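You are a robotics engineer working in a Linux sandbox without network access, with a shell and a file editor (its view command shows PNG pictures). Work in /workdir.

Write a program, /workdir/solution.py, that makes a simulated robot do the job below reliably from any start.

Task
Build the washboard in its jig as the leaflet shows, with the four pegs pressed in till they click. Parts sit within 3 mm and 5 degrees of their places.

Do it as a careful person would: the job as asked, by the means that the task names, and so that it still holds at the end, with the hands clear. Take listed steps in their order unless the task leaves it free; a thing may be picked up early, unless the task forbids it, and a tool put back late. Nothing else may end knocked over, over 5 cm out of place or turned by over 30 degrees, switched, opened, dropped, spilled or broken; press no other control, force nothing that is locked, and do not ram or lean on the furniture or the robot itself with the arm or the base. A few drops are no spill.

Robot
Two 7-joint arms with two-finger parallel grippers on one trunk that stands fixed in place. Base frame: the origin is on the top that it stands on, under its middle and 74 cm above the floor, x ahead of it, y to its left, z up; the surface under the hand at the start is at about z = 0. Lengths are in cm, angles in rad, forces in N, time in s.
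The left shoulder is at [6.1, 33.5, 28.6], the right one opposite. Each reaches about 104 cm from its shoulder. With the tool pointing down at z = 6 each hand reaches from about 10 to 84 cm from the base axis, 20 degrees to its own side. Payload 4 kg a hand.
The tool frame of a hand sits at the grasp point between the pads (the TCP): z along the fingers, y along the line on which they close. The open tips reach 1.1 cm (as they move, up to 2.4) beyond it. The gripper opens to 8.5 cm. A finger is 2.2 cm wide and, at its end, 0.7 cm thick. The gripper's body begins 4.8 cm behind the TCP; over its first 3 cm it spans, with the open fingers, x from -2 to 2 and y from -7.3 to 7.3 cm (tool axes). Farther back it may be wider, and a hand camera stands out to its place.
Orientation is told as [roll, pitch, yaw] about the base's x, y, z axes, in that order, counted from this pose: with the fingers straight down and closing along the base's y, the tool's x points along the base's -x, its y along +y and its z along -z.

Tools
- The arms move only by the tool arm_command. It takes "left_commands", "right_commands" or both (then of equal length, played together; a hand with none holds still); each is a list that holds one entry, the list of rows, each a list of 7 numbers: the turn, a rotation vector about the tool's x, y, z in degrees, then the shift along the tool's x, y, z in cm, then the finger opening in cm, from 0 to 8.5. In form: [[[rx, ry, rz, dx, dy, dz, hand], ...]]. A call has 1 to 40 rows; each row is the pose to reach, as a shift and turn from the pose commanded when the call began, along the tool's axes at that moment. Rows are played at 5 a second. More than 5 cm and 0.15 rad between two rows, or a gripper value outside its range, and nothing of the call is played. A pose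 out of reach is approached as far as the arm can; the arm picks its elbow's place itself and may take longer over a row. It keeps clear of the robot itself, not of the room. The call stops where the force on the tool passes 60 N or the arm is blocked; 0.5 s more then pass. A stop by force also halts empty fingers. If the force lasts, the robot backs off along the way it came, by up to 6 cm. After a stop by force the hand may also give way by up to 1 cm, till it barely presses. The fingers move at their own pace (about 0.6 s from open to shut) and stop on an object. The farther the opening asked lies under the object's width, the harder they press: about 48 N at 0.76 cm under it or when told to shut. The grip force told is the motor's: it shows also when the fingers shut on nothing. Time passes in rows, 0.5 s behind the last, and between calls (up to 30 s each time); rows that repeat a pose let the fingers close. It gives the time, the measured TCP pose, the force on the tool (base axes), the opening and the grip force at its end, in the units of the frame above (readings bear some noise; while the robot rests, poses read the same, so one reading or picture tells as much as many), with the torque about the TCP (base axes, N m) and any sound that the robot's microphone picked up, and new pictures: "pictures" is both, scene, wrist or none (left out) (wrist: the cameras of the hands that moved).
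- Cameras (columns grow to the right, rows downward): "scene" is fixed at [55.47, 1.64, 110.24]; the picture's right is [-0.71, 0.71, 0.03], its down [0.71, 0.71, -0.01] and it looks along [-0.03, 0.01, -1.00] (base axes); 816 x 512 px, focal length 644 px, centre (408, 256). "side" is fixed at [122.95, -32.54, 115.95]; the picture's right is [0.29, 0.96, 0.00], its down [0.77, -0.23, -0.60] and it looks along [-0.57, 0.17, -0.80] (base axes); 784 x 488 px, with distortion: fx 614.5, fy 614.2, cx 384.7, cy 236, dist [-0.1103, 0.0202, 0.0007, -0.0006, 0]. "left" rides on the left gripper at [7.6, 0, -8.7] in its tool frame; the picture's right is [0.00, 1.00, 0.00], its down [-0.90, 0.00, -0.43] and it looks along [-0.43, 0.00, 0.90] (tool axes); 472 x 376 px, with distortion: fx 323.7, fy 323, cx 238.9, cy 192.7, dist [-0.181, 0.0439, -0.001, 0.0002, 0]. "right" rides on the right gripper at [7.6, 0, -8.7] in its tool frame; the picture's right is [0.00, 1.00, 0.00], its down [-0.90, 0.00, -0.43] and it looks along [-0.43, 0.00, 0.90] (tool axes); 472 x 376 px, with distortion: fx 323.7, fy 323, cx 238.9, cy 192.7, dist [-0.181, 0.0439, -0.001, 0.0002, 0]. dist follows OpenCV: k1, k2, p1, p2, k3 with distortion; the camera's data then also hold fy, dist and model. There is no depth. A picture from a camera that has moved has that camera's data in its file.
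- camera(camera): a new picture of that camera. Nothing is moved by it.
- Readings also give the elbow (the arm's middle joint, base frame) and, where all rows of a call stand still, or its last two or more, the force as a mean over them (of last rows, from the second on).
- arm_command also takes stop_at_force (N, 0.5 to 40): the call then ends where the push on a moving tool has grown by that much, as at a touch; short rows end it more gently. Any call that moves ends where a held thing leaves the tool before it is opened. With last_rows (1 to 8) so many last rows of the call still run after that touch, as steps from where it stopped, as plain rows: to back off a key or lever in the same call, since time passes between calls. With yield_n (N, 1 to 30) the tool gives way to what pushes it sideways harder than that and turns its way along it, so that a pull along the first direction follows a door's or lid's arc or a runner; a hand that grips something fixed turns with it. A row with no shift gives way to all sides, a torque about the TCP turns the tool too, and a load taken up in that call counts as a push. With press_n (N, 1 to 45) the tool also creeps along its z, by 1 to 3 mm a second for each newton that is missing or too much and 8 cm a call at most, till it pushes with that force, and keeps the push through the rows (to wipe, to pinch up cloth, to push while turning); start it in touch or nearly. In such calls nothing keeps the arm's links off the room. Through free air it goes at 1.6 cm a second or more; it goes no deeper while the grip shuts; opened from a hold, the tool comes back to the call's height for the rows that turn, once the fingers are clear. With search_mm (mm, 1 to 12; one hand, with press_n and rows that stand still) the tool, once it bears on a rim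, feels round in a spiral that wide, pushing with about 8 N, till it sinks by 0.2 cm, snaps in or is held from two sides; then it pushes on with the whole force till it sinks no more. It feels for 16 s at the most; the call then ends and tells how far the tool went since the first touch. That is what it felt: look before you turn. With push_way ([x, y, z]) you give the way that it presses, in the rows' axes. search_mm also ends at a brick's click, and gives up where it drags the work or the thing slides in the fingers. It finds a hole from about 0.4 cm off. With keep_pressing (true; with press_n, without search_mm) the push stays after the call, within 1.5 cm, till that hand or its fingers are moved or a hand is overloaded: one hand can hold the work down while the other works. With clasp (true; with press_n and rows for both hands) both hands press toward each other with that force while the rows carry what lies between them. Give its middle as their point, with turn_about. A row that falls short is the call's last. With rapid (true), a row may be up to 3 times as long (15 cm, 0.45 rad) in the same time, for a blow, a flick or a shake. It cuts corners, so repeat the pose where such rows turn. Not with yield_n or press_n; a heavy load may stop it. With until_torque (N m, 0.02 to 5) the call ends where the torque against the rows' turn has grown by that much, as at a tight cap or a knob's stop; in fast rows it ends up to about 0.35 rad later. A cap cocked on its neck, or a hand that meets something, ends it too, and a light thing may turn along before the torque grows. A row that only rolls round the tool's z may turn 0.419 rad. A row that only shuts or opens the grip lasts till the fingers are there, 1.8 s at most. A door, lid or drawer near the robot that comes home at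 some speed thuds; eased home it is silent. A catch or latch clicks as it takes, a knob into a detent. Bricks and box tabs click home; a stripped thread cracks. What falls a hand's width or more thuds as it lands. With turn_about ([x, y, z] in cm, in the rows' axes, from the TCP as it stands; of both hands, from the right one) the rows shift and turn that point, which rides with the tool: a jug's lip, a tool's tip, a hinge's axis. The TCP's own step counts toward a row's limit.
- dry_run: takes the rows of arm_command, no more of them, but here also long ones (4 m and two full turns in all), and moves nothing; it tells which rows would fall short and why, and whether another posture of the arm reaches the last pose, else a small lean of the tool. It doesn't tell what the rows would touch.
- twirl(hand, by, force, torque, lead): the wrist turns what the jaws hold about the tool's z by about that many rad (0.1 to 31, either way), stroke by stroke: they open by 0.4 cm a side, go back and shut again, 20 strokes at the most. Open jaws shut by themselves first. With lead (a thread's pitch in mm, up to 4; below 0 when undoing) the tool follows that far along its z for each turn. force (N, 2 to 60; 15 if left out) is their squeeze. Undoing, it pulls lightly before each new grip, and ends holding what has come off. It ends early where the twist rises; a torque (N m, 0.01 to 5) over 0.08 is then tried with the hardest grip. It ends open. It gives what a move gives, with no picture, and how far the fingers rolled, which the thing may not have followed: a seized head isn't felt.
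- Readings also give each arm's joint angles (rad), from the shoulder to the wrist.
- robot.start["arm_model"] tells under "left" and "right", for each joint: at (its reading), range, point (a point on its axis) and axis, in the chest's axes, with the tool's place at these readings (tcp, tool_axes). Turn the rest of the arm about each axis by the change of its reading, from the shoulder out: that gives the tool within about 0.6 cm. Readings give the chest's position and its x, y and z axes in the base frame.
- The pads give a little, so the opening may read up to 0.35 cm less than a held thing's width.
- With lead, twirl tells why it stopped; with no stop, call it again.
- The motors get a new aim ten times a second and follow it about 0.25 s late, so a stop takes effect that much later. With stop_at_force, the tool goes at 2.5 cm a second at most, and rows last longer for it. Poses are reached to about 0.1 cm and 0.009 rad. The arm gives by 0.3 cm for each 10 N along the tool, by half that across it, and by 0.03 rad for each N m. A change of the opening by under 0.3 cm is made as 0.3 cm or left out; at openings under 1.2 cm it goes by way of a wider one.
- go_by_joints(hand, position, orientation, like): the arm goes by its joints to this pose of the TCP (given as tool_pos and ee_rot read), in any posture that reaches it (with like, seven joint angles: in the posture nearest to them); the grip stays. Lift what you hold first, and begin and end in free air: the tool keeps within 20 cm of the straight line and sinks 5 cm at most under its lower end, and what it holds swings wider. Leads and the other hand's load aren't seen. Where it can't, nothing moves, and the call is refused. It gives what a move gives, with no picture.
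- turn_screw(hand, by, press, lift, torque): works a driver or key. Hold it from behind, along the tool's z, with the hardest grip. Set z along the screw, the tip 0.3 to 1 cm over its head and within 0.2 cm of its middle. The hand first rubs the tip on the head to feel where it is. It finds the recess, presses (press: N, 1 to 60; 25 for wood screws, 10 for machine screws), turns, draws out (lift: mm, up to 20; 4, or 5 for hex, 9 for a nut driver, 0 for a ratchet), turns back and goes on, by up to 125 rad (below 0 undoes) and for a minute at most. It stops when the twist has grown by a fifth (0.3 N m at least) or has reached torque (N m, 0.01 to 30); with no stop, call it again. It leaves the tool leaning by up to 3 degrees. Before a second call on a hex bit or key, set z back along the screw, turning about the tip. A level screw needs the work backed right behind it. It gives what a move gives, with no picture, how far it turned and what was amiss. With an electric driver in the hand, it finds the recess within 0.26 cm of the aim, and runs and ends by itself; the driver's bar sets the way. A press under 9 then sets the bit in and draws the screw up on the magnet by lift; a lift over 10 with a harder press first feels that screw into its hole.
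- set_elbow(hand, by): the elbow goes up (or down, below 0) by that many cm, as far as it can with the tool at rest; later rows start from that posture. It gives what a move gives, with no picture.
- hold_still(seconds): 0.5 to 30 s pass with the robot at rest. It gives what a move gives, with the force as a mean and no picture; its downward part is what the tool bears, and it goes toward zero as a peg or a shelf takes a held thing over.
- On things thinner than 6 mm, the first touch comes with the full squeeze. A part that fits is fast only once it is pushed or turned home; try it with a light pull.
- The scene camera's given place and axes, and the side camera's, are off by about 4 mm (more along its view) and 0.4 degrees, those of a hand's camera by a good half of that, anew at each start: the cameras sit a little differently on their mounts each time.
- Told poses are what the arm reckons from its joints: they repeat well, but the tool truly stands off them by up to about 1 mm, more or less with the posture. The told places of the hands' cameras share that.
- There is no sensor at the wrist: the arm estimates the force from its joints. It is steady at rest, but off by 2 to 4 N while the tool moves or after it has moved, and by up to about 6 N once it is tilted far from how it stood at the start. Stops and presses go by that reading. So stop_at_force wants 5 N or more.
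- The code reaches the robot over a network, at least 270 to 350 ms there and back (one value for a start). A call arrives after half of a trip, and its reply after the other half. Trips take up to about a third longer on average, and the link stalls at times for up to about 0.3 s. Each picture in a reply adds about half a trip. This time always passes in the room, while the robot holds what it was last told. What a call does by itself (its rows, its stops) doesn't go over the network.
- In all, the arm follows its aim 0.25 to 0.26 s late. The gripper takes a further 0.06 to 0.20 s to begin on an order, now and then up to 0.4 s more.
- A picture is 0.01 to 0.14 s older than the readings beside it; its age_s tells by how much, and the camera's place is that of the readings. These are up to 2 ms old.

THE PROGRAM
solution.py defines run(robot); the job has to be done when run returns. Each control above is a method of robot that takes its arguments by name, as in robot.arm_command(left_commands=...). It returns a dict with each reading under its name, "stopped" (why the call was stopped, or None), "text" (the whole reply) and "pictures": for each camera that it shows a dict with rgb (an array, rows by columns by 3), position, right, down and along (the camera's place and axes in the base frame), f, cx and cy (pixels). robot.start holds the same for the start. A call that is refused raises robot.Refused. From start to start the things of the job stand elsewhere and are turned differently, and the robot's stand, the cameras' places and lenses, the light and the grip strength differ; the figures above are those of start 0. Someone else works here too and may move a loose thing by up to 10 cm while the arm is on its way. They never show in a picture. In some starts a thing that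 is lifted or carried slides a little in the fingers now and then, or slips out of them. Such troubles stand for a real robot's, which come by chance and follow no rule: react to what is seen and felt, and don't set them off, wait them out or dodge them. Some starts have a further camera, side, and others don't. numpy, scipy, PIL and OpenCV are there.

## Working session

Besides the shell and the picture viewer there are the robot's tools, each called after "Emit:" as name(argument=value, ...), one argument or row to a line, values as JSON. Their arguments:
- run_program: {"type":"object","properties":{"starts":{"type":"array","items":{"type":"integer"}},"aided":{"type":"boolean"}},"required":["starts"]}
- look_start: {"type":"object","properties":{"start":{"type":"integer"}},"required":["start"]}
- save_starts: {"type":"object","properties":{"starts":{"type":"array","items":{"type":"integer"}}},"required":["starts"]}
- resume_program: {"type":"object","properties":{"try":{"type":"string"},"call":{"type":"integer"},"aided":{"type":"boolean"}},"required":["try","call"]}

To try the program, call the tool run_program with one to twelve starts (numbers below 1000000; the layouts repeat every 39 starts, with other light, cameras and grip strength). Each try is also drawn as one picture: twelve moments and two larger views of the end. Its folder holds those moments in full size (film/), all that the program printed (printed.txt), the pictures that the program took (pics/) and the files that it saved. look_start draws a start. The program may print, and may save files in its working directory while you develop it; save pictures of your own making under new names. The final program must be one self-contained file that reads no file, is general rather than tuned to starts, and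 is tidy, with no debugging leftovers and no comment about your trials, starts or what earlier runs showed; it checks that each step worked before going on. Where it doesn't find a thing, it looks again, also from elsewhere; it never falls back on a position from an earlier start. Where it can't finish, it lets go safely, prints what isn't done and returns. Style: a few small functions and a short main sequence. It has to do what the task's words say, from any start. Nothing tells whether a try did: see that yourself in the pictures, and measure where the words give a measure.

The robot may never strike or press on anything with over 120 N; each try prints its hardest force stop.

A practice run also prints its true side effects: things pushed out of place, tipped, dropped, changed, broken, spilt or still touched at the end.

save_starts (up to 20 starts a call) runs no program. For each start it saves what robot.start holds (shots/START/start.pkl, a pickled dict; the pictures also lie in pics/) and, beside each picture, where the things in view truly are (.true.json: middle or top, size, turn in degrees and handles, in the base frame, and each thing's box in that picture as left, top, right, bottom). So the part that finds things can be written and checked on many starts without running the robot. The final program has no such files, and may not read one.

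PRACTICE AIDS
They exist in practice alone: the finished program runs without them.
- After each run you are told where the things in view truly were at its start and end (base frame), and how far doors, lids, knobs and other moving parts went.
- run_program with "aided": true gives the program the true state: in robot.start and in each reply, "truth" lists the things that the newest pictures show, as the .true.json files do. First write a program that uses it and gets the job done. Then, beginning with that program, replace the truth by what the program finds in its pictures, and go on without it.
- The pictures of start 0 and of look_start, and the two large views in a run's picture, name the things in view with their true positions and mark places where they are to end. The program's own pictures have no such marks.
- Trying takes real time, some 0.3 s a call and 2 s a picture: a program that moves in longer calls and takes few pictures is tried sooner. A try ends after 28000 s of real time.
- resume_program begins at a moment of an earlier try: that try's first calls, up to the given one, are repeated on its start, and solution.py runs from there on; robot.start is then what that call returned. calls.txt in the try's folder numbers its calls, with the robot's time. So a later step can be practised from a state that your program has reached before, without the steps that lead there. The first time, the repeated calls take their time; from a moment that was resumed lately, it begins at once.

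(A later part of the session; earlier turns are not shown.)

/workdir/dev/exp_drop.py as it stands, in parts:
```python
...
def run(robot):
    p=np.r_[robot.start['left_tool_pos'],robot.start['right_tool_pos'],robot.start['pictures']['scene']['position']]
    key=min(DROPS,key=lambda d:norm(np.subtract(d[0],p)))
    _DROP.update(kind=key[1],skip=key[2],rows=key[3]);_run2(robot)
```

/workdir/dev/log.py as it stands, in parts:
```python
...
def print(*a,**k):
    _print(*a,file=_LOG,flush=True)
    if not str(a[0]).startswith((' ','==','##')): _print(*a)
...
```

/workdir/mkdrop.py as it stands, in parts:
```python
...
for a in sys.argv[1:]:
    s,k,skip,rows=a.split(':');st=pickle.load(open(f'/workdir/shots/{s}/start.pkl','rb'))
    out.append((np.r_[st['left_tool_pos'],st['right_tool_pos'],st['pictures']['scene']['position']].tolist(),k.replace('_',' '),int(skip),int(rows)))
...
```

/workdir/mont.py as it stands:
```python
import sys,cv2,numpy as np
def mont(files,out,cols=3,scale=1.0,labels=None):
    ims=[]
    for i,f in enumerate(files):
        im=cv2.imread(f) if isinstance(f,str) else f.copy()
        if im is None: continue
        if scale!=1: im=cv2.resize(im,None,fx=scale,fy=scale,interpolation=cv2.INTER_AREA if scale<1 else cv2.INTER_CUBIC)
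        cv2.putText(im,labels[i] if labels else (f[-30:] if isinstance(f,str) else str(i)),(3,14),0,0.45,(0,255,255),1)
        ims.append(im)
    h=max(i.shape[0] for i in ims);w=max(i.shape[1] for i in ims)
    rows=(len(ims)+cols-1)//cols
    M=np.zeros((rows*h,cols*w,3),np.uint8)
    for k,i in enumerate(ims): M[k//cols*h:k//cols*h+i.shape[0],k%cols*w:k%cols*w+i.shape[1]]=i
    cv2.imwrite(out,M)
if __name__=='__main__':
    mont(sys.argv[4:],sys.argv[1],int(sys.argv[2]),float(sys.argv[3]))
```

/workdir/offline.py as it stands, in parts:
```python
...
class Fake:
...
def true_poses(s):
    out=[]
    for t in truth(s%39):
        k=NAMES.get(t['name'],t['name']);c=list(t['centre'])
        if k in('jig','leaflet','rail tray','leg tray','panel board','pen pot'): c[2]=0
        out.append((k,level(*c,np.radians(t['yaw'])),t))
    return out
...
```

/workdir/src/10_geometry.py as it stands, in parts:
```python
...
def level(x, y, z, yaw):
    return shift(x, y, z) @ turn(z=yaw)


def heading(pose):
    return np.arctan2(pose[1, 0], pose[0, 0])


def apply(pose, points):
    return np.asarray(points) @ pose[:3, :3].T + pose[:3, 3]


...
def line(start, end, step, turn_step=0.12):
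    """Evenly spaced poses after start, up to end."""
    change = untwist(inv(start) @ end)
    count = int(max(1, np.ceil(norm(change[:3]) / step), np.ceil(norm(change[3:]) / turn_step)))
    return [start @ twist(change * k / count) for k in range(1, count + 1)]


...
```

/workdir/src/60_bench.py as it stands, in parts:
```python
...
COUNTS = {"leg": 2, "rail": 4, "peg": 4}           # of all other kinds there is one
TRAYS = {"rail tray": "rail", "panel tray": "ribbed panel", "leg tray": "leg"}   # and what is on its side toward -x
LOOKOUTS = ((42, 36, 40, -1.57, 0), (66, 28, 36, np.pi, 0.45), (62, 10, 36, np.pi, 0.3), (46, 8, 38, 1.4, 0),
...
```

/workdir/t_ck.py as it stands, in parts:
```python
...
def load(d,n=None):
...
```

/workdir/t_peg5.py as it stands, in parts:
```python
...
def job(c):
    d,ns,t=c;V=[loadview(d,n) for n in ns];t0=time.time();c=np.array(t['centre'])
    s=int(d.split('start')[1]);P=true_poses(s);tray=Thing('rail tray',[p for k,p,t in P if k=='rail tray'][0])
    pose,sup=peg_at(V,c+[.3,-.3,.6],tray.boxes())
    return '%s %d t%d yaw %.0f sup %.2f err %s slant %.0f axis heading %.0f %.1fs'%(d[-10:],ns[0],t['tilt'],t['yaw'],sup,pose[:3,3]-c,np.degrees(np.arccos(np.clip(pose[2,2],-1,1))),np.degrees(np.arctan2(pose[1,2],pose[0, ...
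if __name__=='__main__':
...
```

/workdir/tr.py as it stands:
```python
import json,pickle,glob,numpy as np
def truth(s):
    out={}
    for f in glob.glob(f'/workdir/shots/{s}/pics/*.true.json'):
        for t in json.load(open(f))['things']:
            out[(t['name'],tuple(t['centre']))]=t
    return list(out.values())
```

View /workdir/v/a.png

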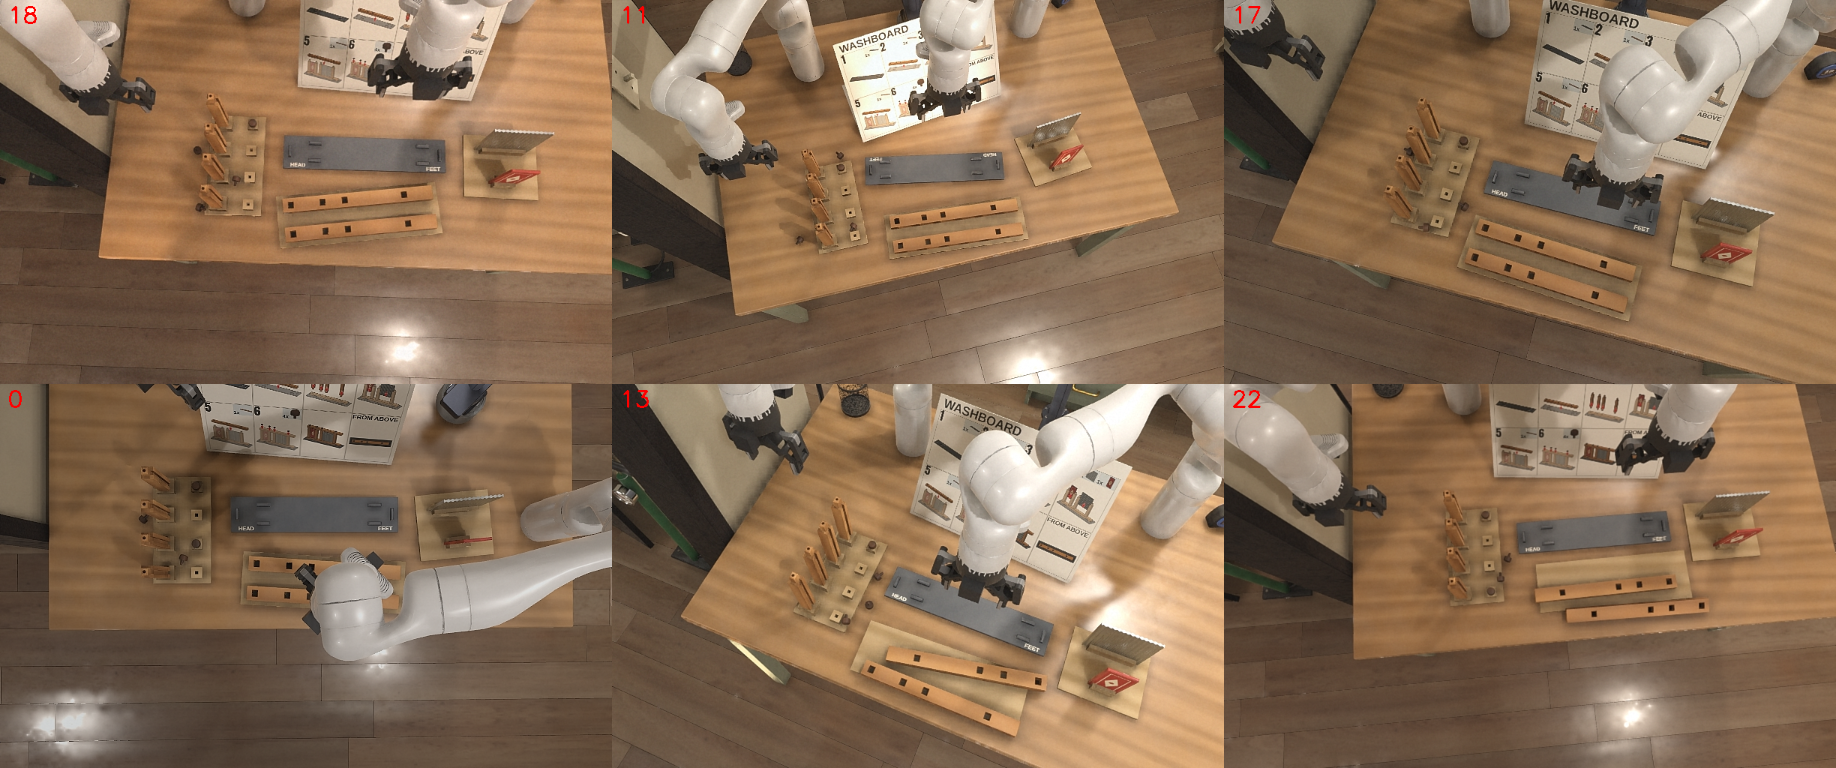

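```bash
cd /workdir && ls runs/029_start18/film | head -20; ls runs/029_start18 | grep -v "view\|ck" ; grep -h "leant" runs/02[5-9]_*/log.txt -l; for f in runs/02[1-9]_*/log.txt; do n=$(grep -c leant $f); [ $n -gt 0 ] && echo $f $n; done
```

```text
00_0s.png
01_45s.png
02_105s.png
03_150s.png
04_213s.png
05_298s.png
06_457s.png
07_678s.png
08_837s.png
09_979s.png
10_1213s.png
11_1350s.png
calls.txt
film
film.png
fits.pkl
log.txt
pics
printed.txt
solution.py
runs/025_start11/log.txt
runs/025_start17/log.txt
runs/025_start22/log.txt
runs/026_start50/log.txt
runs/029_start18/log.txt
runs/022_start11/log.txt 2
runs/025_start11/log.txt 1
runs/025_start17/log.txt 1
runs/025_start22/log.txt 1
runs/026_start50/log.txt 2
runs/029_start18/log.txt 15
```

```bash
cd /workdir && cat offline.py | head -40; python3 - <<'E'
import pickle,cv2,numpy as np
def rect(p,z,x0,x1,y0,y1,s):
    xs=np.arange(x1,x0,-1/s);ys=np.arange(y1,y0,-1/s)
    X,Y=np.meshgrid(xs,ys,indexing='ij')
    P=np.stack([X,Y,0*X+z],-1)-np.array(p['position'])
    d=P@np.array(p['along']);u=P@np.array(p['right'])/d;v=P@np.array(p['down'])/d
    k=p.get('dist') or [0]*5
    r=u*u+v*v;f=1+k[0]*r+k[1]*r*r
    return cv2.remap(p['rgb'][:,:,::-1].copy(),(u*f*p['f']+p['cx']).astype('f4'),(v*f*p.get('fy',p['f'])+p['cy']).astype('f4'),cv2.INTER_LINEAR)
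ims=[]
for s in range(39):
    st=pickle.load(open(f'shots/{s}/start.pkl','rb'))
    p=st['pictures']['scene']
    im=rect(p,-74,-20,130,-125,125,1.25)
    for y in (-100,-80,-60,60,80,100):
        c=int((125-y)*1.25);cv2.line(im,(c,0),(c,12),(0,255,255),1);cv2.line(im,(c,im.shape[0]-12),(c,im.shape[0]),(0,255,255),1)
    cv2.putText(im,str(s),(140,20),0,.7,(0,0,255),2)
    ims.append(im)
ims+=[0*ims[0]]*3
cv2.imwrite('v/a.png',np.vstack([np.hstack(ims[k:k+6]) for k in range(0,42,6)]))
E
```

```text
"""dev helpers: the program's code in a namespace + fake robot from saved starts"""
import sys,pickle,numpy as np,cv2,glob,os,time
exec(''.join(open(f).read() for f in sorted(glob.glob('/workdir/src/[0-9]*.py'))))
from tr import truth
from mont import mont
np.set_printoptions(precision=2,suppress=True,linewidth=200)
class Fake:
    Refused=Exception
    def __init__(s,n): s.start=pickle.load(open(f'/workdir/shots/{n%39}/start.pkl','rb'))
NAMES={'washboard jig':'jig','washboard leg':'leg','washboard rail':'rail','washboard leaflet':'leaflet','rail board':'rail tray','leg board':'leg tray'}
def true_poses(s):
    out=[]
    for t in truth(s%39):
        k=NAMES.get(t['name'],t['name']);c=list(t['centre'])
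        if k in('jig','leaflet','rail tray','leg tray','panel board','pen pot'): c[2]=0
        out.append((k,level(*c,np.radians(t['yaw'])),t))
    return out
def bgr(im): return np.clip(im,0,255).astype(np.uint8)[:,:,::-1].copy()
def survey_views(d,tag='survey',mounts=None):
    V=[]
    for r in pickle.load(open(d+'/survey.pkl','rb')):
        if tag in (None,r['tag']):
            v=View(r['pic'],mounts[r['hand']] if mounts else np.eye(4),r['tool'],placed(r['tool'],finger_boxes(r['gap'])));v.hand=r['hand'];v.pic=r['pic'];V.append(v)
    return V
def calib(views,things,others=[],verbose=False):
    x=np.zeros(6+3*len(things))
    def poses(x): return [t.pose@level(*x[6+3*k:8+3*k],0,x[8+3*k]) for k,t in enumerate(things)]
    for reaches in ((6,4),(3,2),(2,2)):
        P=poses(x)
        for v in views: v.pose=v.told@twist(x[:6])
        items=[(v,k,sighting(v,t,P[k],[b for o in things+others if o is not t for b in o.boxes()])) for v in views for k,t in enumerate(things)]
        items=[i for i in items if len(i[2][1])>10]
        def pf(x):
            M=twist(x[:6]);P=poses(x)
            return [inv(v.told@M)@P[k] for v,k,_ in items]
        x,sup=align([i[2] for i in items],pf,[.25]*3+[.005]*3+[.3,.3,.03]*len(things),x,reaches)
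    return x,sup
```

View /workdir/v/a.png

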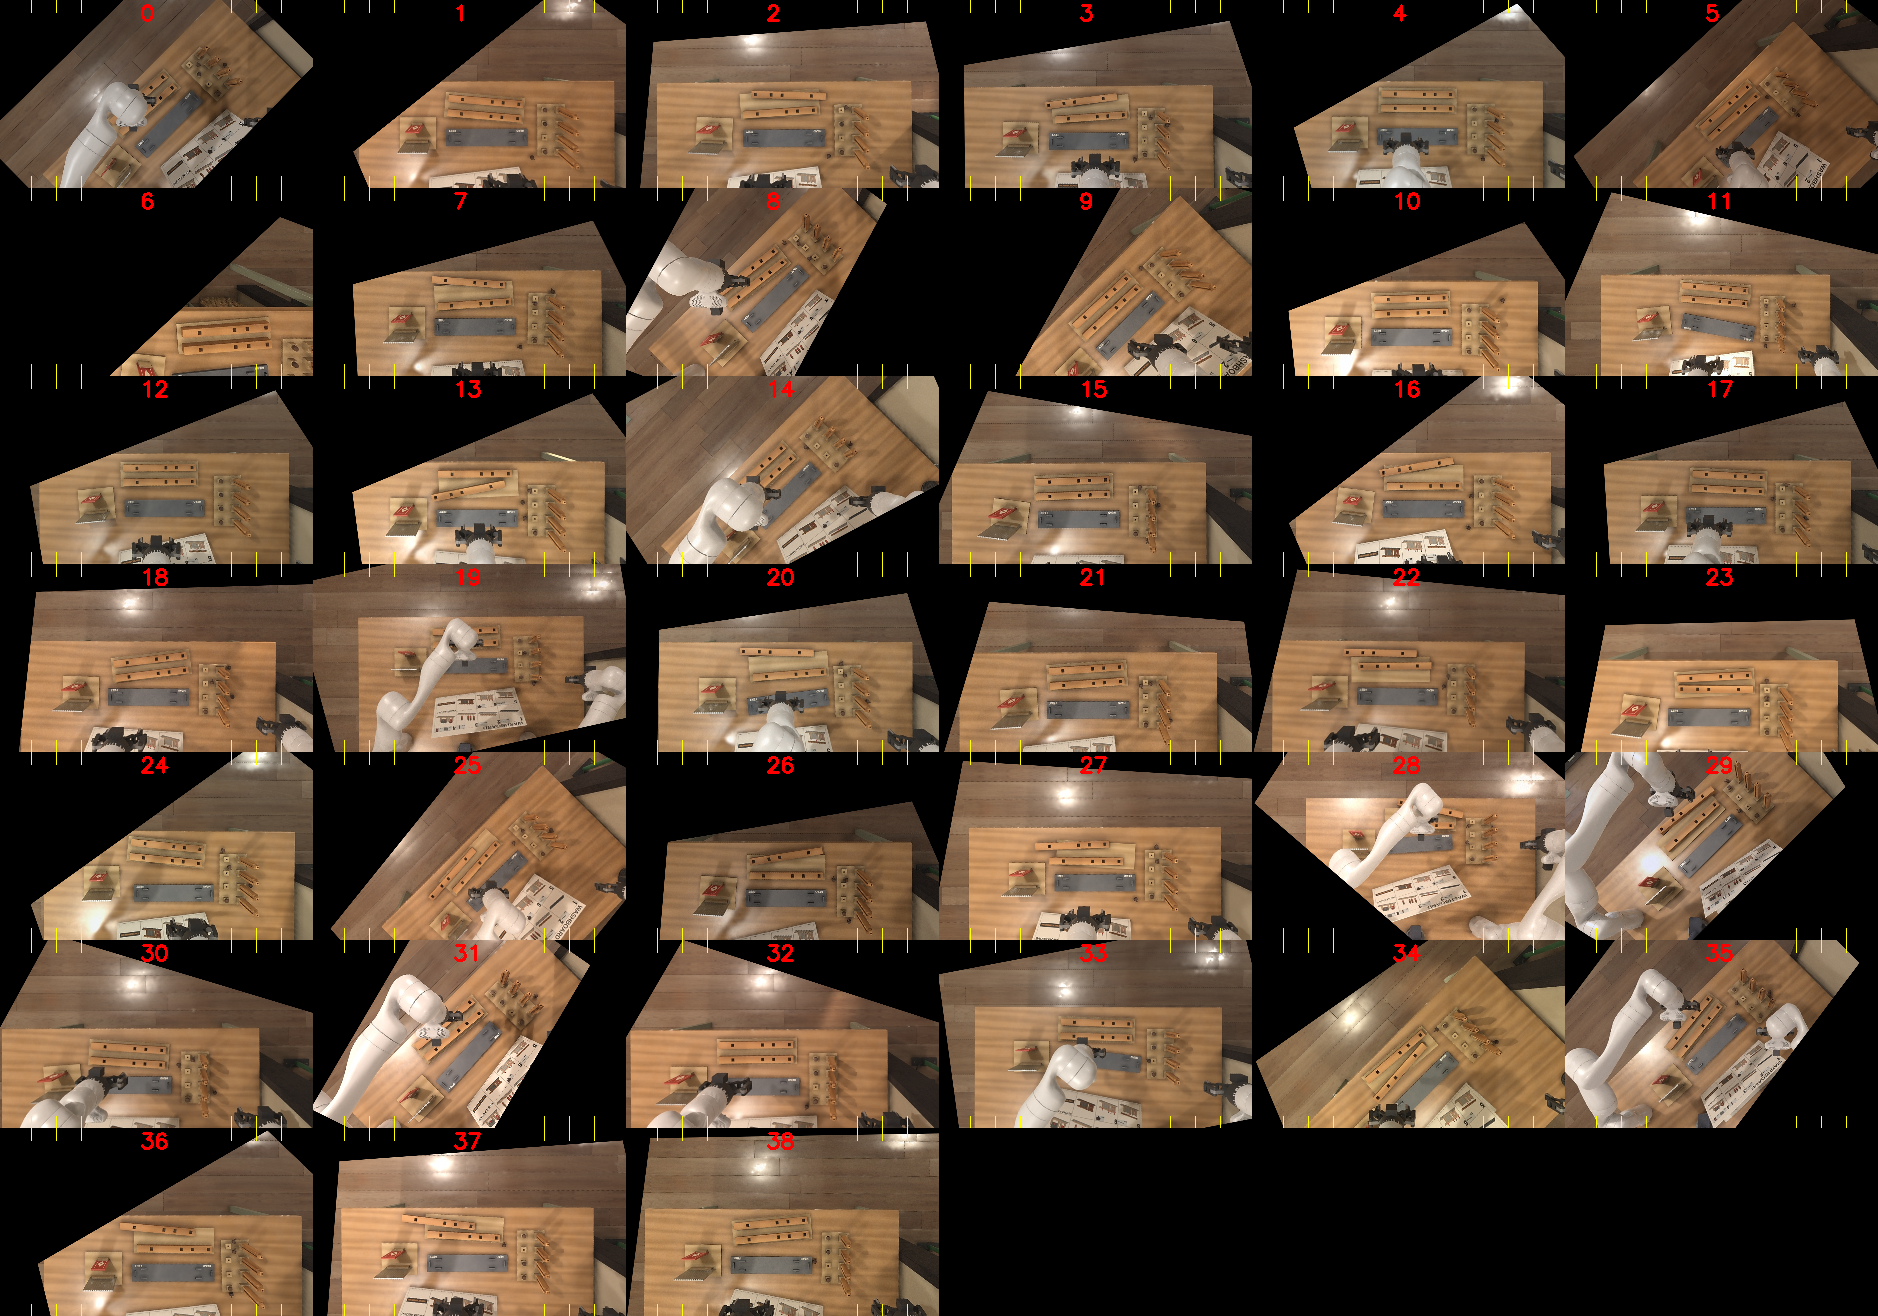

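```bash
cd /workdir && python3 - <<'E'
import pickle,cv2,numpy as np
ims=[]
for s in range(39):
    st=pickle.load(open(f'shots/{s}/start.pkl','rb'))
    if 'side' in st['pictures']:
        p=st['pictures']['side'];print(s,np.round(p['position']),end='; ')
        im=cv2.resize(p['rgb'][:,:,::-1].copy(),(470,294));cv2.putText(im,str(s),(10,30),0,1,(0,0,255),2);ims.append(im)
ims=ims[:16];ims+=[0*ims[0]]*(16-len(ims))
cv2.imwrite('v/a.png',np.vstack([np.hstack(ims[k:k+4]) for k in range(0,16,4)]))
E
```

```text
0 [123. -33. 116.]; 1 [112. -56.  67.]; 2 [112. -65. 112.]; 3 [104.  47.  78.]; 4 [ 84. -60.  88.]; 5 [124.   4.  70.]; 6 [ 74. -58.  93.]; 7 [100.  63.  64.]; 8 [34. 78. 68.]; 9 [139.  -0. 106.]; 10 [82. 63. 75.]; 11 [ 96. -55.  82.]; 12 [124. -52. 119.]; 13 [ 82. -66.  81.]; 14 [122. -13.  73.]; 15 [114.  72. 105.]; 16 [109. -44.  78.]; 17 [ 97. -66.  82.]; 18 [ 72. -78.  73.]; 19 [99. 56. 72.]; 20 [101.  47.  77.]; 21 [71. 46. 91.]; 22 [101. -68.  73.]; 23 [107. -65. 115.]; 24 [110. -62. 125.]; 25 [122.   4. 119.]; 26 [116. -79. 111.]; 27 [116.  66. 104.]; 28 [104. -53.  76.]; 29 [45. 68. 90.]; 30 [91. 63. 67.]; 31 [108.  -4.  86.]; 32 [92. 56. 77.]; 33 [ 86. -80. 118.]; 34 [139. -22. 105.]; 35 [116.  -8.  79.]; 36 [ 89. -52.  90.]; 37 [114.  47.  68.]; 38 [116.  33.  76.]; 
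```

View /workdir/v/a.png

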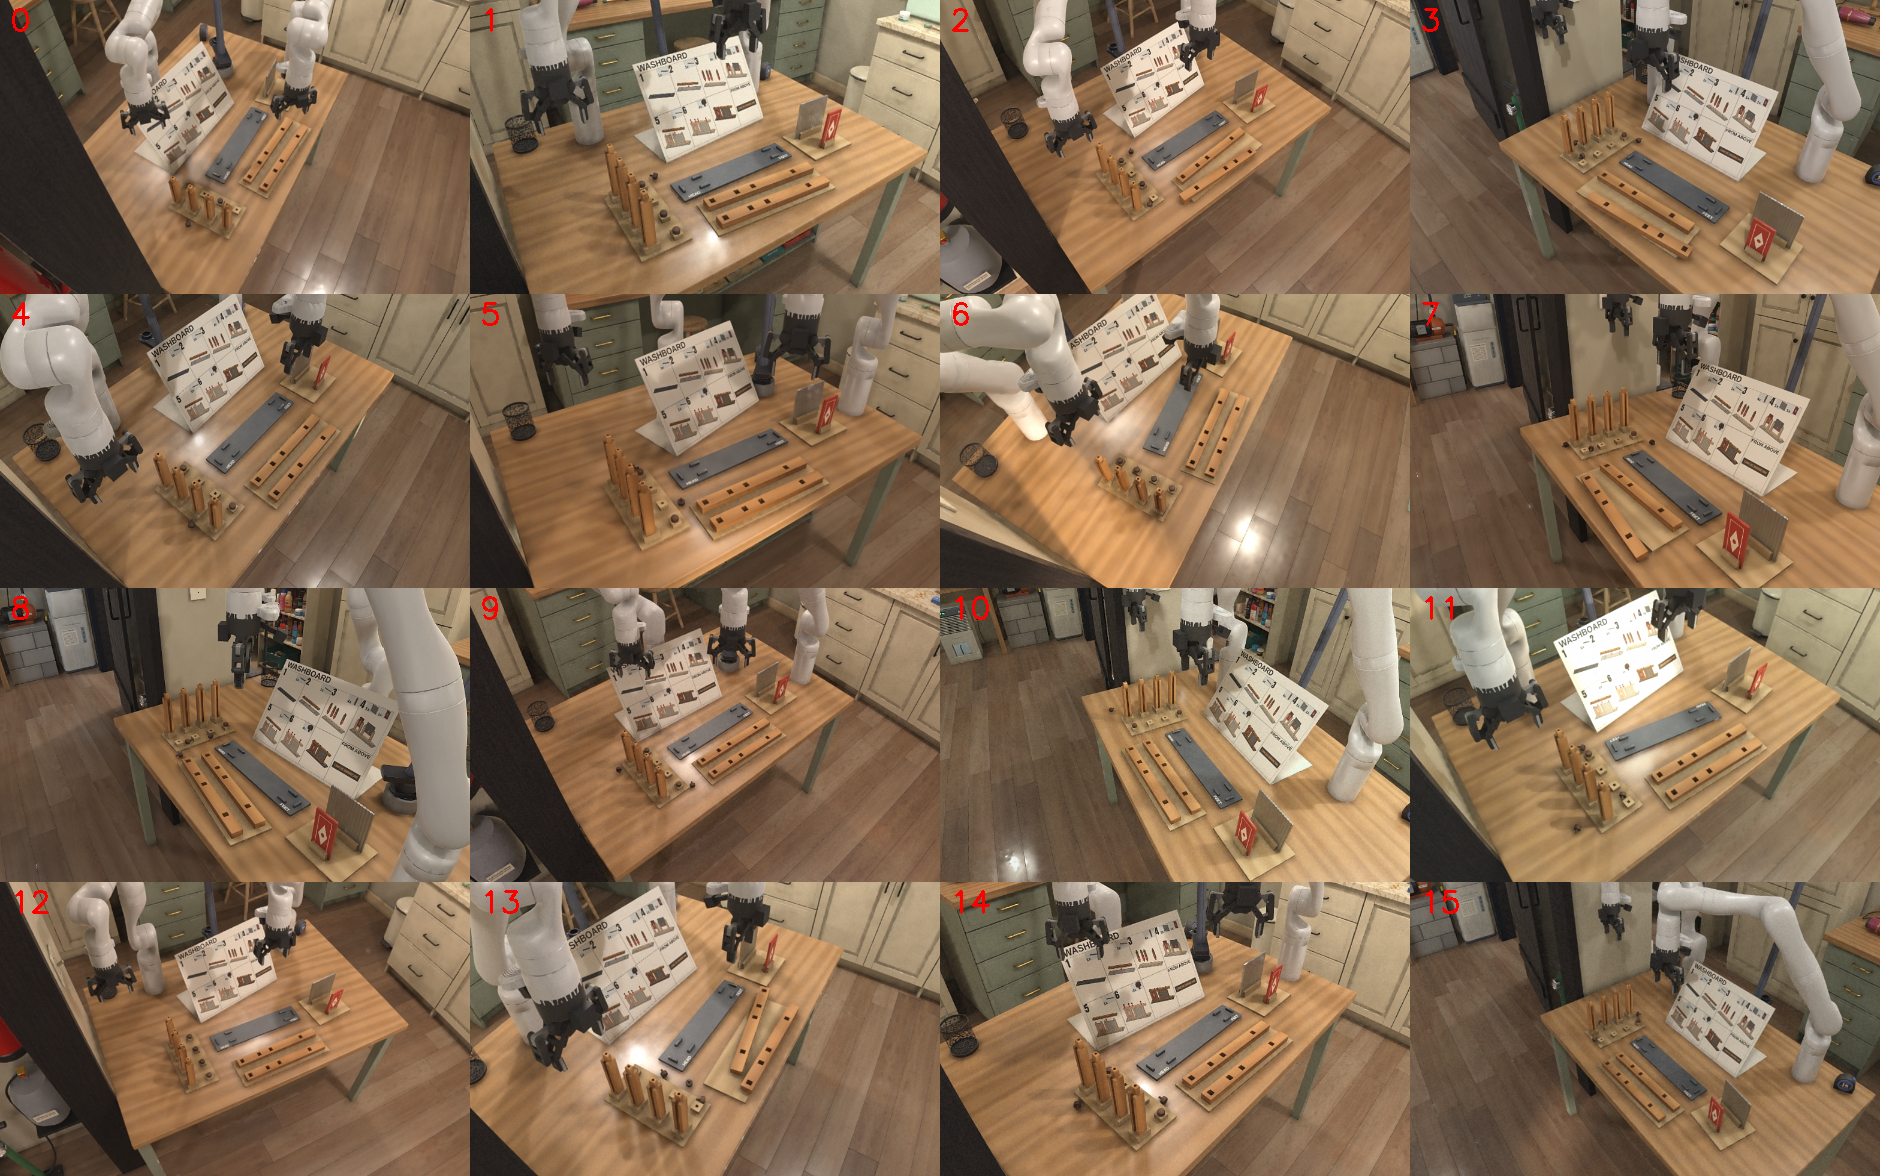

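View /workdir/runs/029_start18/film/10_1213s.png

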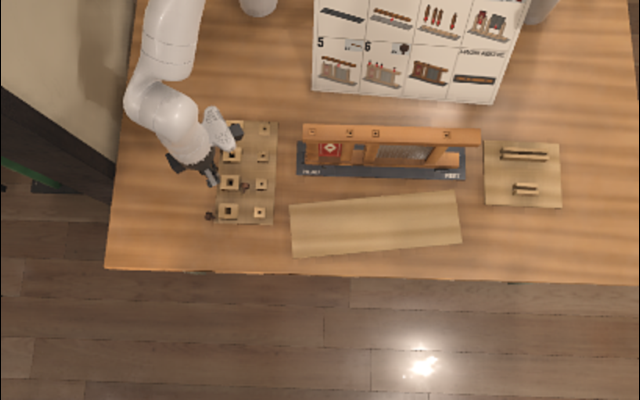

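```bash
cd /workdir && cat > t_wall.py <<'E'
from offline import *
def rect(p,z,T,x0,x1,y0,y1,s):
    xs=np.arange(x1,x0,-1/s);ys=np.arange(y1,y0,-1/s)
    X,Y=np.meshgrid(xs,ys,indexing='ij')
    P=apply(T,np.stack([X,Y,0*X+z],-1))-np.array(p['position'])
    d=P@np.array(p['along']);u=P@np.array(p['right'])/d;v=P@np.array(p['down'])/d
    k=p.get('dist') or [0]*5
    r=u*u+v*v;f=1+k[0]*r+k[1]*r*r
    return cv2.remap(p['rgb'][:,:,::-1].copy(),(u*f*p['f']+p['cx']).astype('f4'),(v*f*p.get('fy',p['f'])+p['cy']).astype('f4'),cv2.INTER_LINEAR)
ims=[]
for s in range(39):
    P={k:p for k,p,t in true_poses(s)}
    st=Fake(s).start
    B=s in(0,5,8,9,14,25,29,31,34,35)
    c=P['rail tray'][:3,3];T=level(c[0],c[1],0,np.pi/4*B)
    print(s,'B' if B else 'A','tray',c[:2],'yaw %.0f'%np.degrees(heading(P['rail tray'])),'pot',apply(inv(T),P['pen pot'][:3,3])[:2] if 'pen pot' in P else None,'jig',apply(inv(T),P['jig'][:3,3])[:2],'panel tray',apply(inv(T),P['panel board'][:3,3])[:2] if 'panel board' in P else None, 'R tool',st['right_tool_pos'],[k for k in P if k not in('jig','leg','rail','leaflet','rail tray','leg tray','panel board','pen pot')and 'washboard' not in k][:3])
    im=rect(st['pictures']['scene'],0,T,-40,35,-50,10,3.5)
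    for y in (-20,-25,-30,-35,-40):
        u=int((10-y)*3.5);cv2.line(im,(u,0),(u,14),(0,255,255),1);cv2.line(im,(u,im.shape[0]-14),(u,im.shape[0]),(0,255,255),1)
    cv2.putText(im,str(s),(5,20),0,.7,(0,0,255),2);ims.append(im)
ims+=[0*ims[0]]
cv2.imwrite('v/a.png',np.vstack([np.hstack(ims[k:k+8]) for k in range(0,40,8)]))
E
OMP_NUM_THREADS=1 python3 t_wall.py
```

```text
0 B tray [ 65.4 -23.7] yaw 135 pot None jig [-3.54 29.98] panel tray None R tool [46.03, -36.7, 25.77] ['head board', 'ribbed panel', 'peg']
1 A tray [ 49.5 -33. ] yaw 90 pot None jig [-3.5 30. ] panel tray None R tool [38.33, -45.24, 25.89] ['head board', 'ribbed panel', 'peg']
2 A tray [ 49.5 -33. ] yaw 90 pot None jig [-3.5 30. ] panel tray None R tool [44.89, -45.4, 29.14] ['head board', 'ribbed panel', 'peg']
3 A tray [ 44.5 -28. ] yaw 90 pot None jig [-3.5 30. ] panel tray None R tool [40.8, -51.46, 33.13] ['head board', 'ribbed panel', 'peg']
4 A tray [ 49.5 -33. ] yaw 90 pot None jig [-3.5 30. ] panel tray None R tool [46.77, -50.84, 31.16] ['head board', 'ribbed panel', 'peg']
5 B tray [ 65.4 -23.7] yaw 135 pot [-49.5  -19.94] jig [-3.54 29.98] panel tray None R tool [51.99, -46.45, 26.14] ['head board', 'ribbed panel', 'peg']
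6 A tray [ 49.5 -33. ] yaw 90 pot None jig [-4.3 31.1] panel tray None R tool [40.33, -36.53, 34.96] ['head board', 'ribbed panel', 'peg']
7 A tray [ 49.6 -34.3] yaw 88 pot None jig [-3.6 31.3] panel tray None R tool [36.31, -45.63, 35.26] ['head board', 'ribbed panel', 'peg']
8 B tray [ 65.8 -24.1] yaw 135 pot [-49.5  -19.37] jig [-3.54 30.55] panel tray None R tool [49.61, -42.1, 30.42] ['head board', 'ribbed panel', 'peg']
9 B tray [ 65.4 -23.7] yaw 135 pot None jig [-3.54 29.98] panel tray None R tool [44.16, -31.69, 28.14] ['head board', 'ribbed panel', 'peg']
10 A tray [ 44.5 -28. ] yaw 90 pot None jig [-3.5 30. ] panel tray None R tool [40.83, -49.79, 30.73] ['head board', 'ribbed panel', 'peg']
11 A tray [ 49.5 -33. ] yaw 90 pot None jig [-4.4 28.4] panel tray None R tool [47.22, -46.99, 31.56] ['head board', 'ribbed panel', 'peg']
12 A tray [ 49.5 -33. ] yaw 90 pot None jig [-3.5 30. ] panel tray None R tool [36.9, -50.65, 33.91] ['head board', 'ribbed panel', 'peg']
13 A tray [ 49.5 -33. ] yaw 90 pot None jig [-3.5 30. ] panel tray None R tool [44.51, -44.22, 32.2] ['head board', 'ribbed panel', 'peg']
14 B tray [ 65.4 -23.7] yaw 135 pot None jig [-3.54 29.98] panel tray None R tool [42.72, -33.66, 29.2] ['head board', 'ribbed panel', 'peg']
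15 A tray [ 49.5 -33. ] yaw 90 pot None jig [-3.5 30. ] panel tray None R tool [38.01, -49.86, 35.28] ['head board', 'ribbed panel', 'peg']
16 A tray [ 49.5 -33. ] yaw 90 pot None jig [-3.5 30. ] panel tray None R tool [44.83, -43.78, 26.17] ['head board', 'ribbed panel', 'peg']
17 A tray [ 49.5 -33. ] yaw 90 pot None jig [-3.5 30. ] panel tray None R tool [47.13, -53.7, 33.45] ['head board', 'ribbed panel', 'peg']
18 A tray [ 49.5 -33. ] yaw 90 pot None jig [-3.5 30. ] panel tray None R tool [45.79, -50.29, 26.05] ['head board', 'ribbed panel', 'peg']
19 A tray [ 49.4 -32.3] yaw 92 pot None jig [-3.4 29.3] panel tray None R tool [39.23, -48.93, 31.93] ['head board', 'ribbed panel', 'peg']
20 A tray [ 49.2 -32.2] yaw 93 pot None jig [-5.  28.2] panel tray None R tool [42.52, -43.38, 28.65] ['head board', 'ribbed panel', 'peg']
21 A tray [ 49.5 -33. ] yaw 90 pot None jig [-3.5 30. ] panel tray None R tool [45.75, -45.05, 35.35] ['head board', 'ribbed panel', 'peg']
22 A tray [ 49.5 -33. ] yaw 90 pot None jig [-3.5 30. ] panel tray None R tool [46.62, -52.55, 27.21] ['head board', 'ribbed panel', 'peg']
23 A tray [ 44.5 -28. ] yaw 90 pot None jig [-3.5 30. ] panel tray None R tool [41.43, -47.1, 28.89] ['head board', 'ribbed panel', 'peg']
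24 A tray [ 49.5 -33. ] yaw 90 pot None jig [-6.8 28.1] panel tray None R tool [36.04, -50.15, 36.43] ['head board', 'ribbed panel', 'peg']Traceback (most recent call last):
  File "/workdir/t_wall.py", line 15, in <module>
    c=P['rail tray'][:3,3];T=level(c[0],c[1],0,np.pi/4*B)
      ~^^^^^^^^^^^^^
KeyError: 'rail tray'
```

View /workdir/v/a.png

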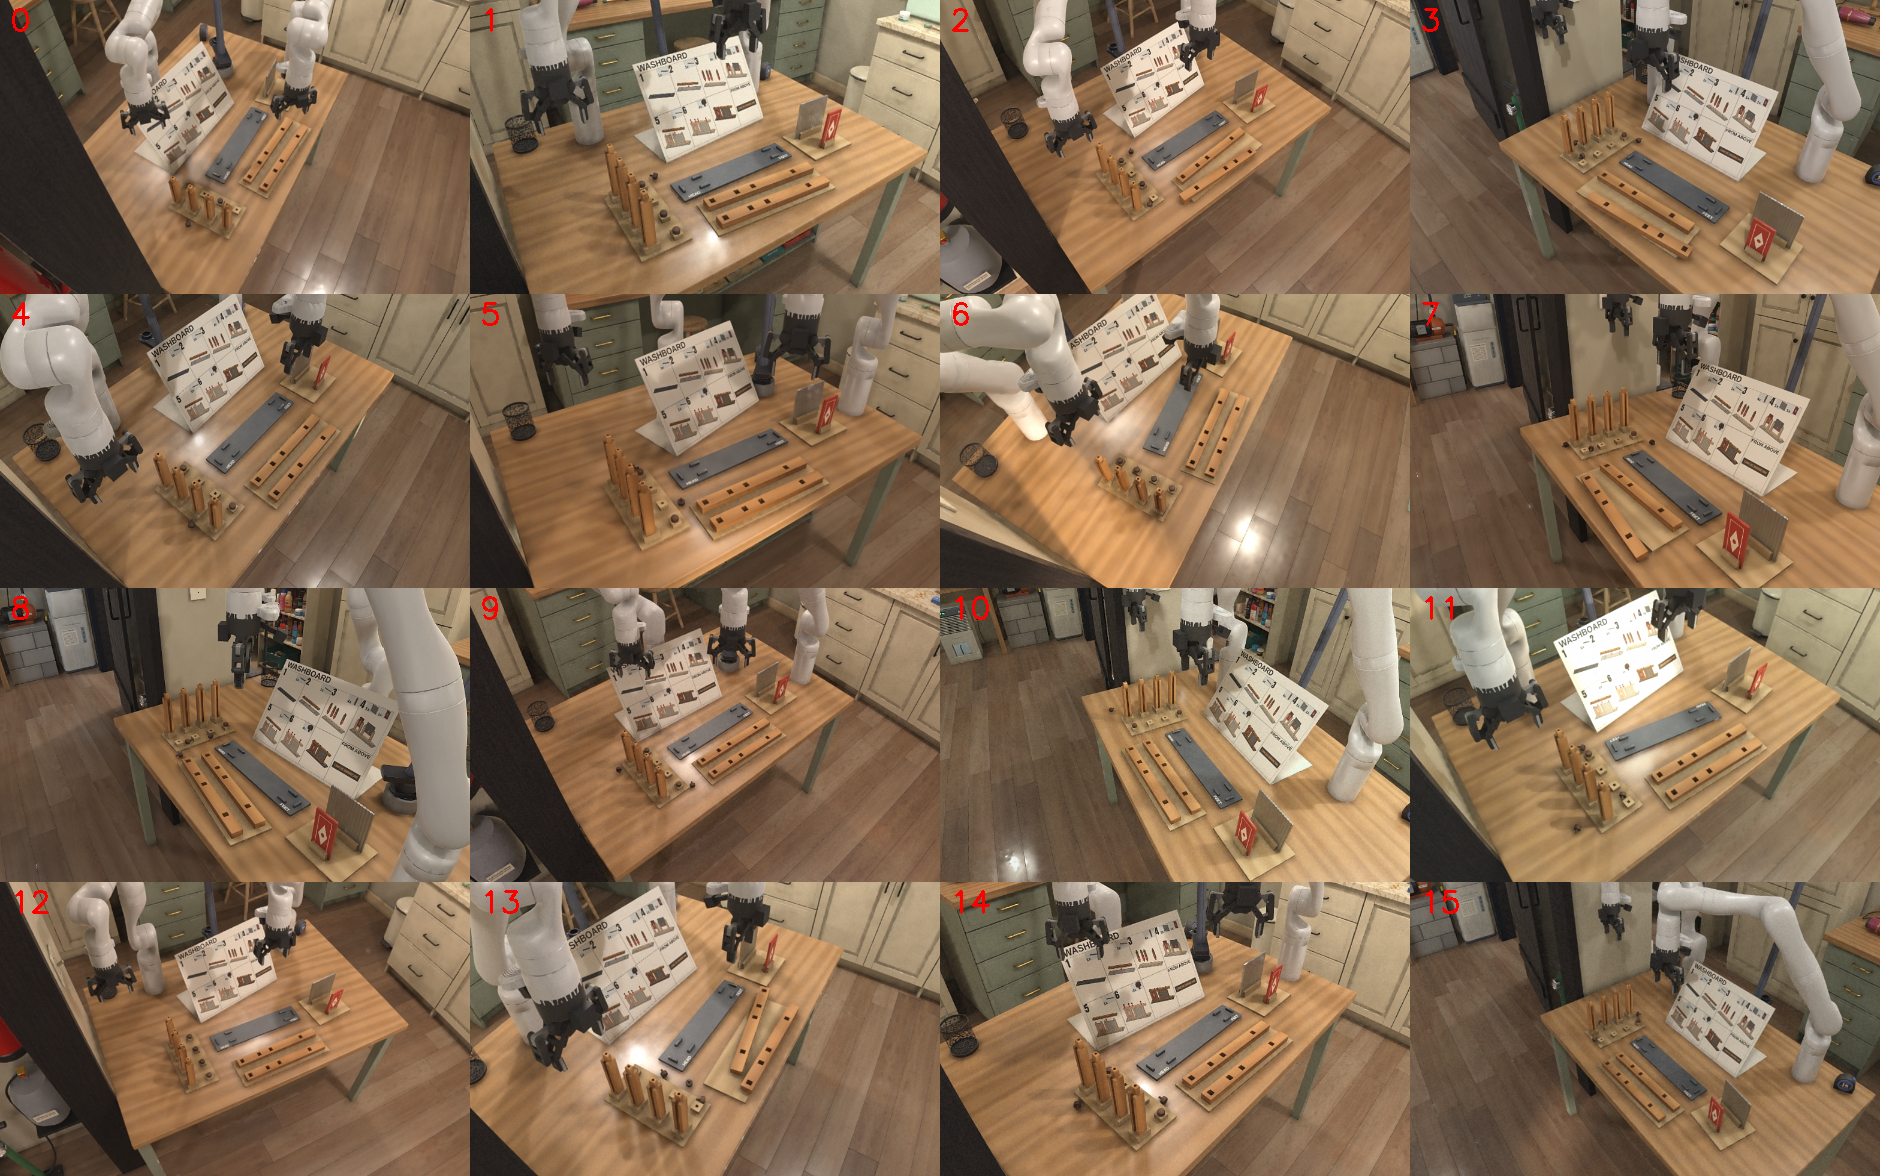

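```bash
cd /workdir && sed -i "s/    st=Fake(s).start/    st=Fake(s).start\n    if 'rail tray' not in P: continue/; s/^    print(s,.*/    pass/; s/^ims+=.*/ims=ims[:16]/; s/range(0,40,8)/range(0,16,8)/" t_wall.py && OMP_NUM_THREADS=1 python3 t_wall.py && grep -n "TABLE\b" src/*.py | head; grep "leant" runs/026_start50/log.txt runs/025_start{11,17,22}/log.txt runs/022_start11/log.txt | cut -c1-420
```

```text
src/50_find.py:3:TABLE = box((50, 0, -10), (200, 200, 10))
src/50_find.py:4:WHOLE_TABLE = (45, -5), (40, 50)                # its middle and half its size
src/50_find.py:135:    here, lower = gaps(np.array([points, points - slack * UP]), 0, [TABLE, *boxes])
src/60_bench.py:52:        return [TABLE, upper_arm, *hand, *self.boxes(*but)]
src/60_bench.py:166:    regions += [] if kind in TRAYS else [(*WHOLE_TABLE, 0.6)]
runs/026_start50/log.txt:  t877 r n3 [46.42 11.36 19.37 | lean -58.2 -67.3 yaw 139.0] err[0.04 -0.04 -0.09|-0.3 -0.1 0.3] F[1.1, 2.0, 5.2] T[0.43, 0.72, -0.27] gap 3.12/0 q3=0.3 q7=-2.2  the right forearm leant on something, up to 6 N
runs/026_start50/log.txt:  t878 r n4 [46.48 11.30 25.32 | lean -58.3 -67.4 yaw 139.0] err[-0.01 -0.04 -0.00|-0.3 0.1 0.2] F[-0.4, 3.4, 3.4] T[0.28, 0.5, -0.41] gap 3.12/0 q3=0.3 q7=-2.1  the right forearm leant on something, up to 5 N
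runs/025_start11/log.txt:  t386 r n16 [57.34 -43.86 9.06 | lean -1.4 -1.2 yaw -145.2] err[0.46 0.32 -1.40|-1.8 -0.5 40.2] F[-1.1, 1.2, -0.4] T[-0.21, -0.07, -0.05] gap 8.52/0 q3=-1.0 q7=0.1  the right upper arm leant on something, up to 67 N | hardest press of base, trunk or arm so far: 66 N | stopped in row 10 (right hand): the arm was blocked (upper arm on something outside); the commanded pose is now the measured 
runs/025_start17/log.txt:  t411 r n27 [44.70 -41.81 23.45 | lean -1.9 -0.8 yaw -97.2] err[-0.43 0.02 -15.80|-0.9 -1.8 7.2] F[0.2, -0.3, 0.3] T[0.16, 0.2, -0.27] gap 8.46/0 q3=-1.5 q7=0.9  the right upper arm leant on something, up to 72 N | hardest press of base, trunk or arm so far: 71 N | stopped in row 21 (right hand): the arm was blocked (upper arm on something outside); the commanded pose is now the measured one
runs/025_start22/log.txt:  t473 r n16 [40.09 -29.59 14.89 | lean 0.2 -0.2 yaw -44.9] err[0.04 0.01 -0.03|-0.2 0.0 -0.1] F[-1.3, -2.6, 0.5] T[0.39, -0.2, 0.07] gap 8.48/0 q3=-1.6 q7=1.2  the right upper arm leant on something, up to 10 N
runs/022_start11/log.txt:  t1740 r n16 [46.55 -36.59 9.77 | lean -0.3 -0.3 yaw -90.1] err[-0.05 0.14 -0.31|-0.3 -0.3 0.1] F[-1.8, 0.8, -0.6] T[-0.07, -0.26, -0.15] gap 8.52/0 q3=-1.2 q7=0.7  the right upper arm leant on something, up to 20 N
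runs/022_start11/log.txt:  t1759 r n16 [56.85 -43.46 8.95 | lean -1.0 -1.4 yaw -121.7] err[0.54 0.37 -1.39|-1.7 -0.4 16.7] F[-1.3, -0.5, -1.0] T[0.08, -0.13, -0.05] gap 8.52/0 q3=-1.0 q7=0.5  the right upper arm leant on something, up to 64 N | hardest press of base, trunk or arm so far: 62 N | stopped in row 13 (right hand): the arm was blocked (upper arm on something outside); the commanded pose is now the measured
```

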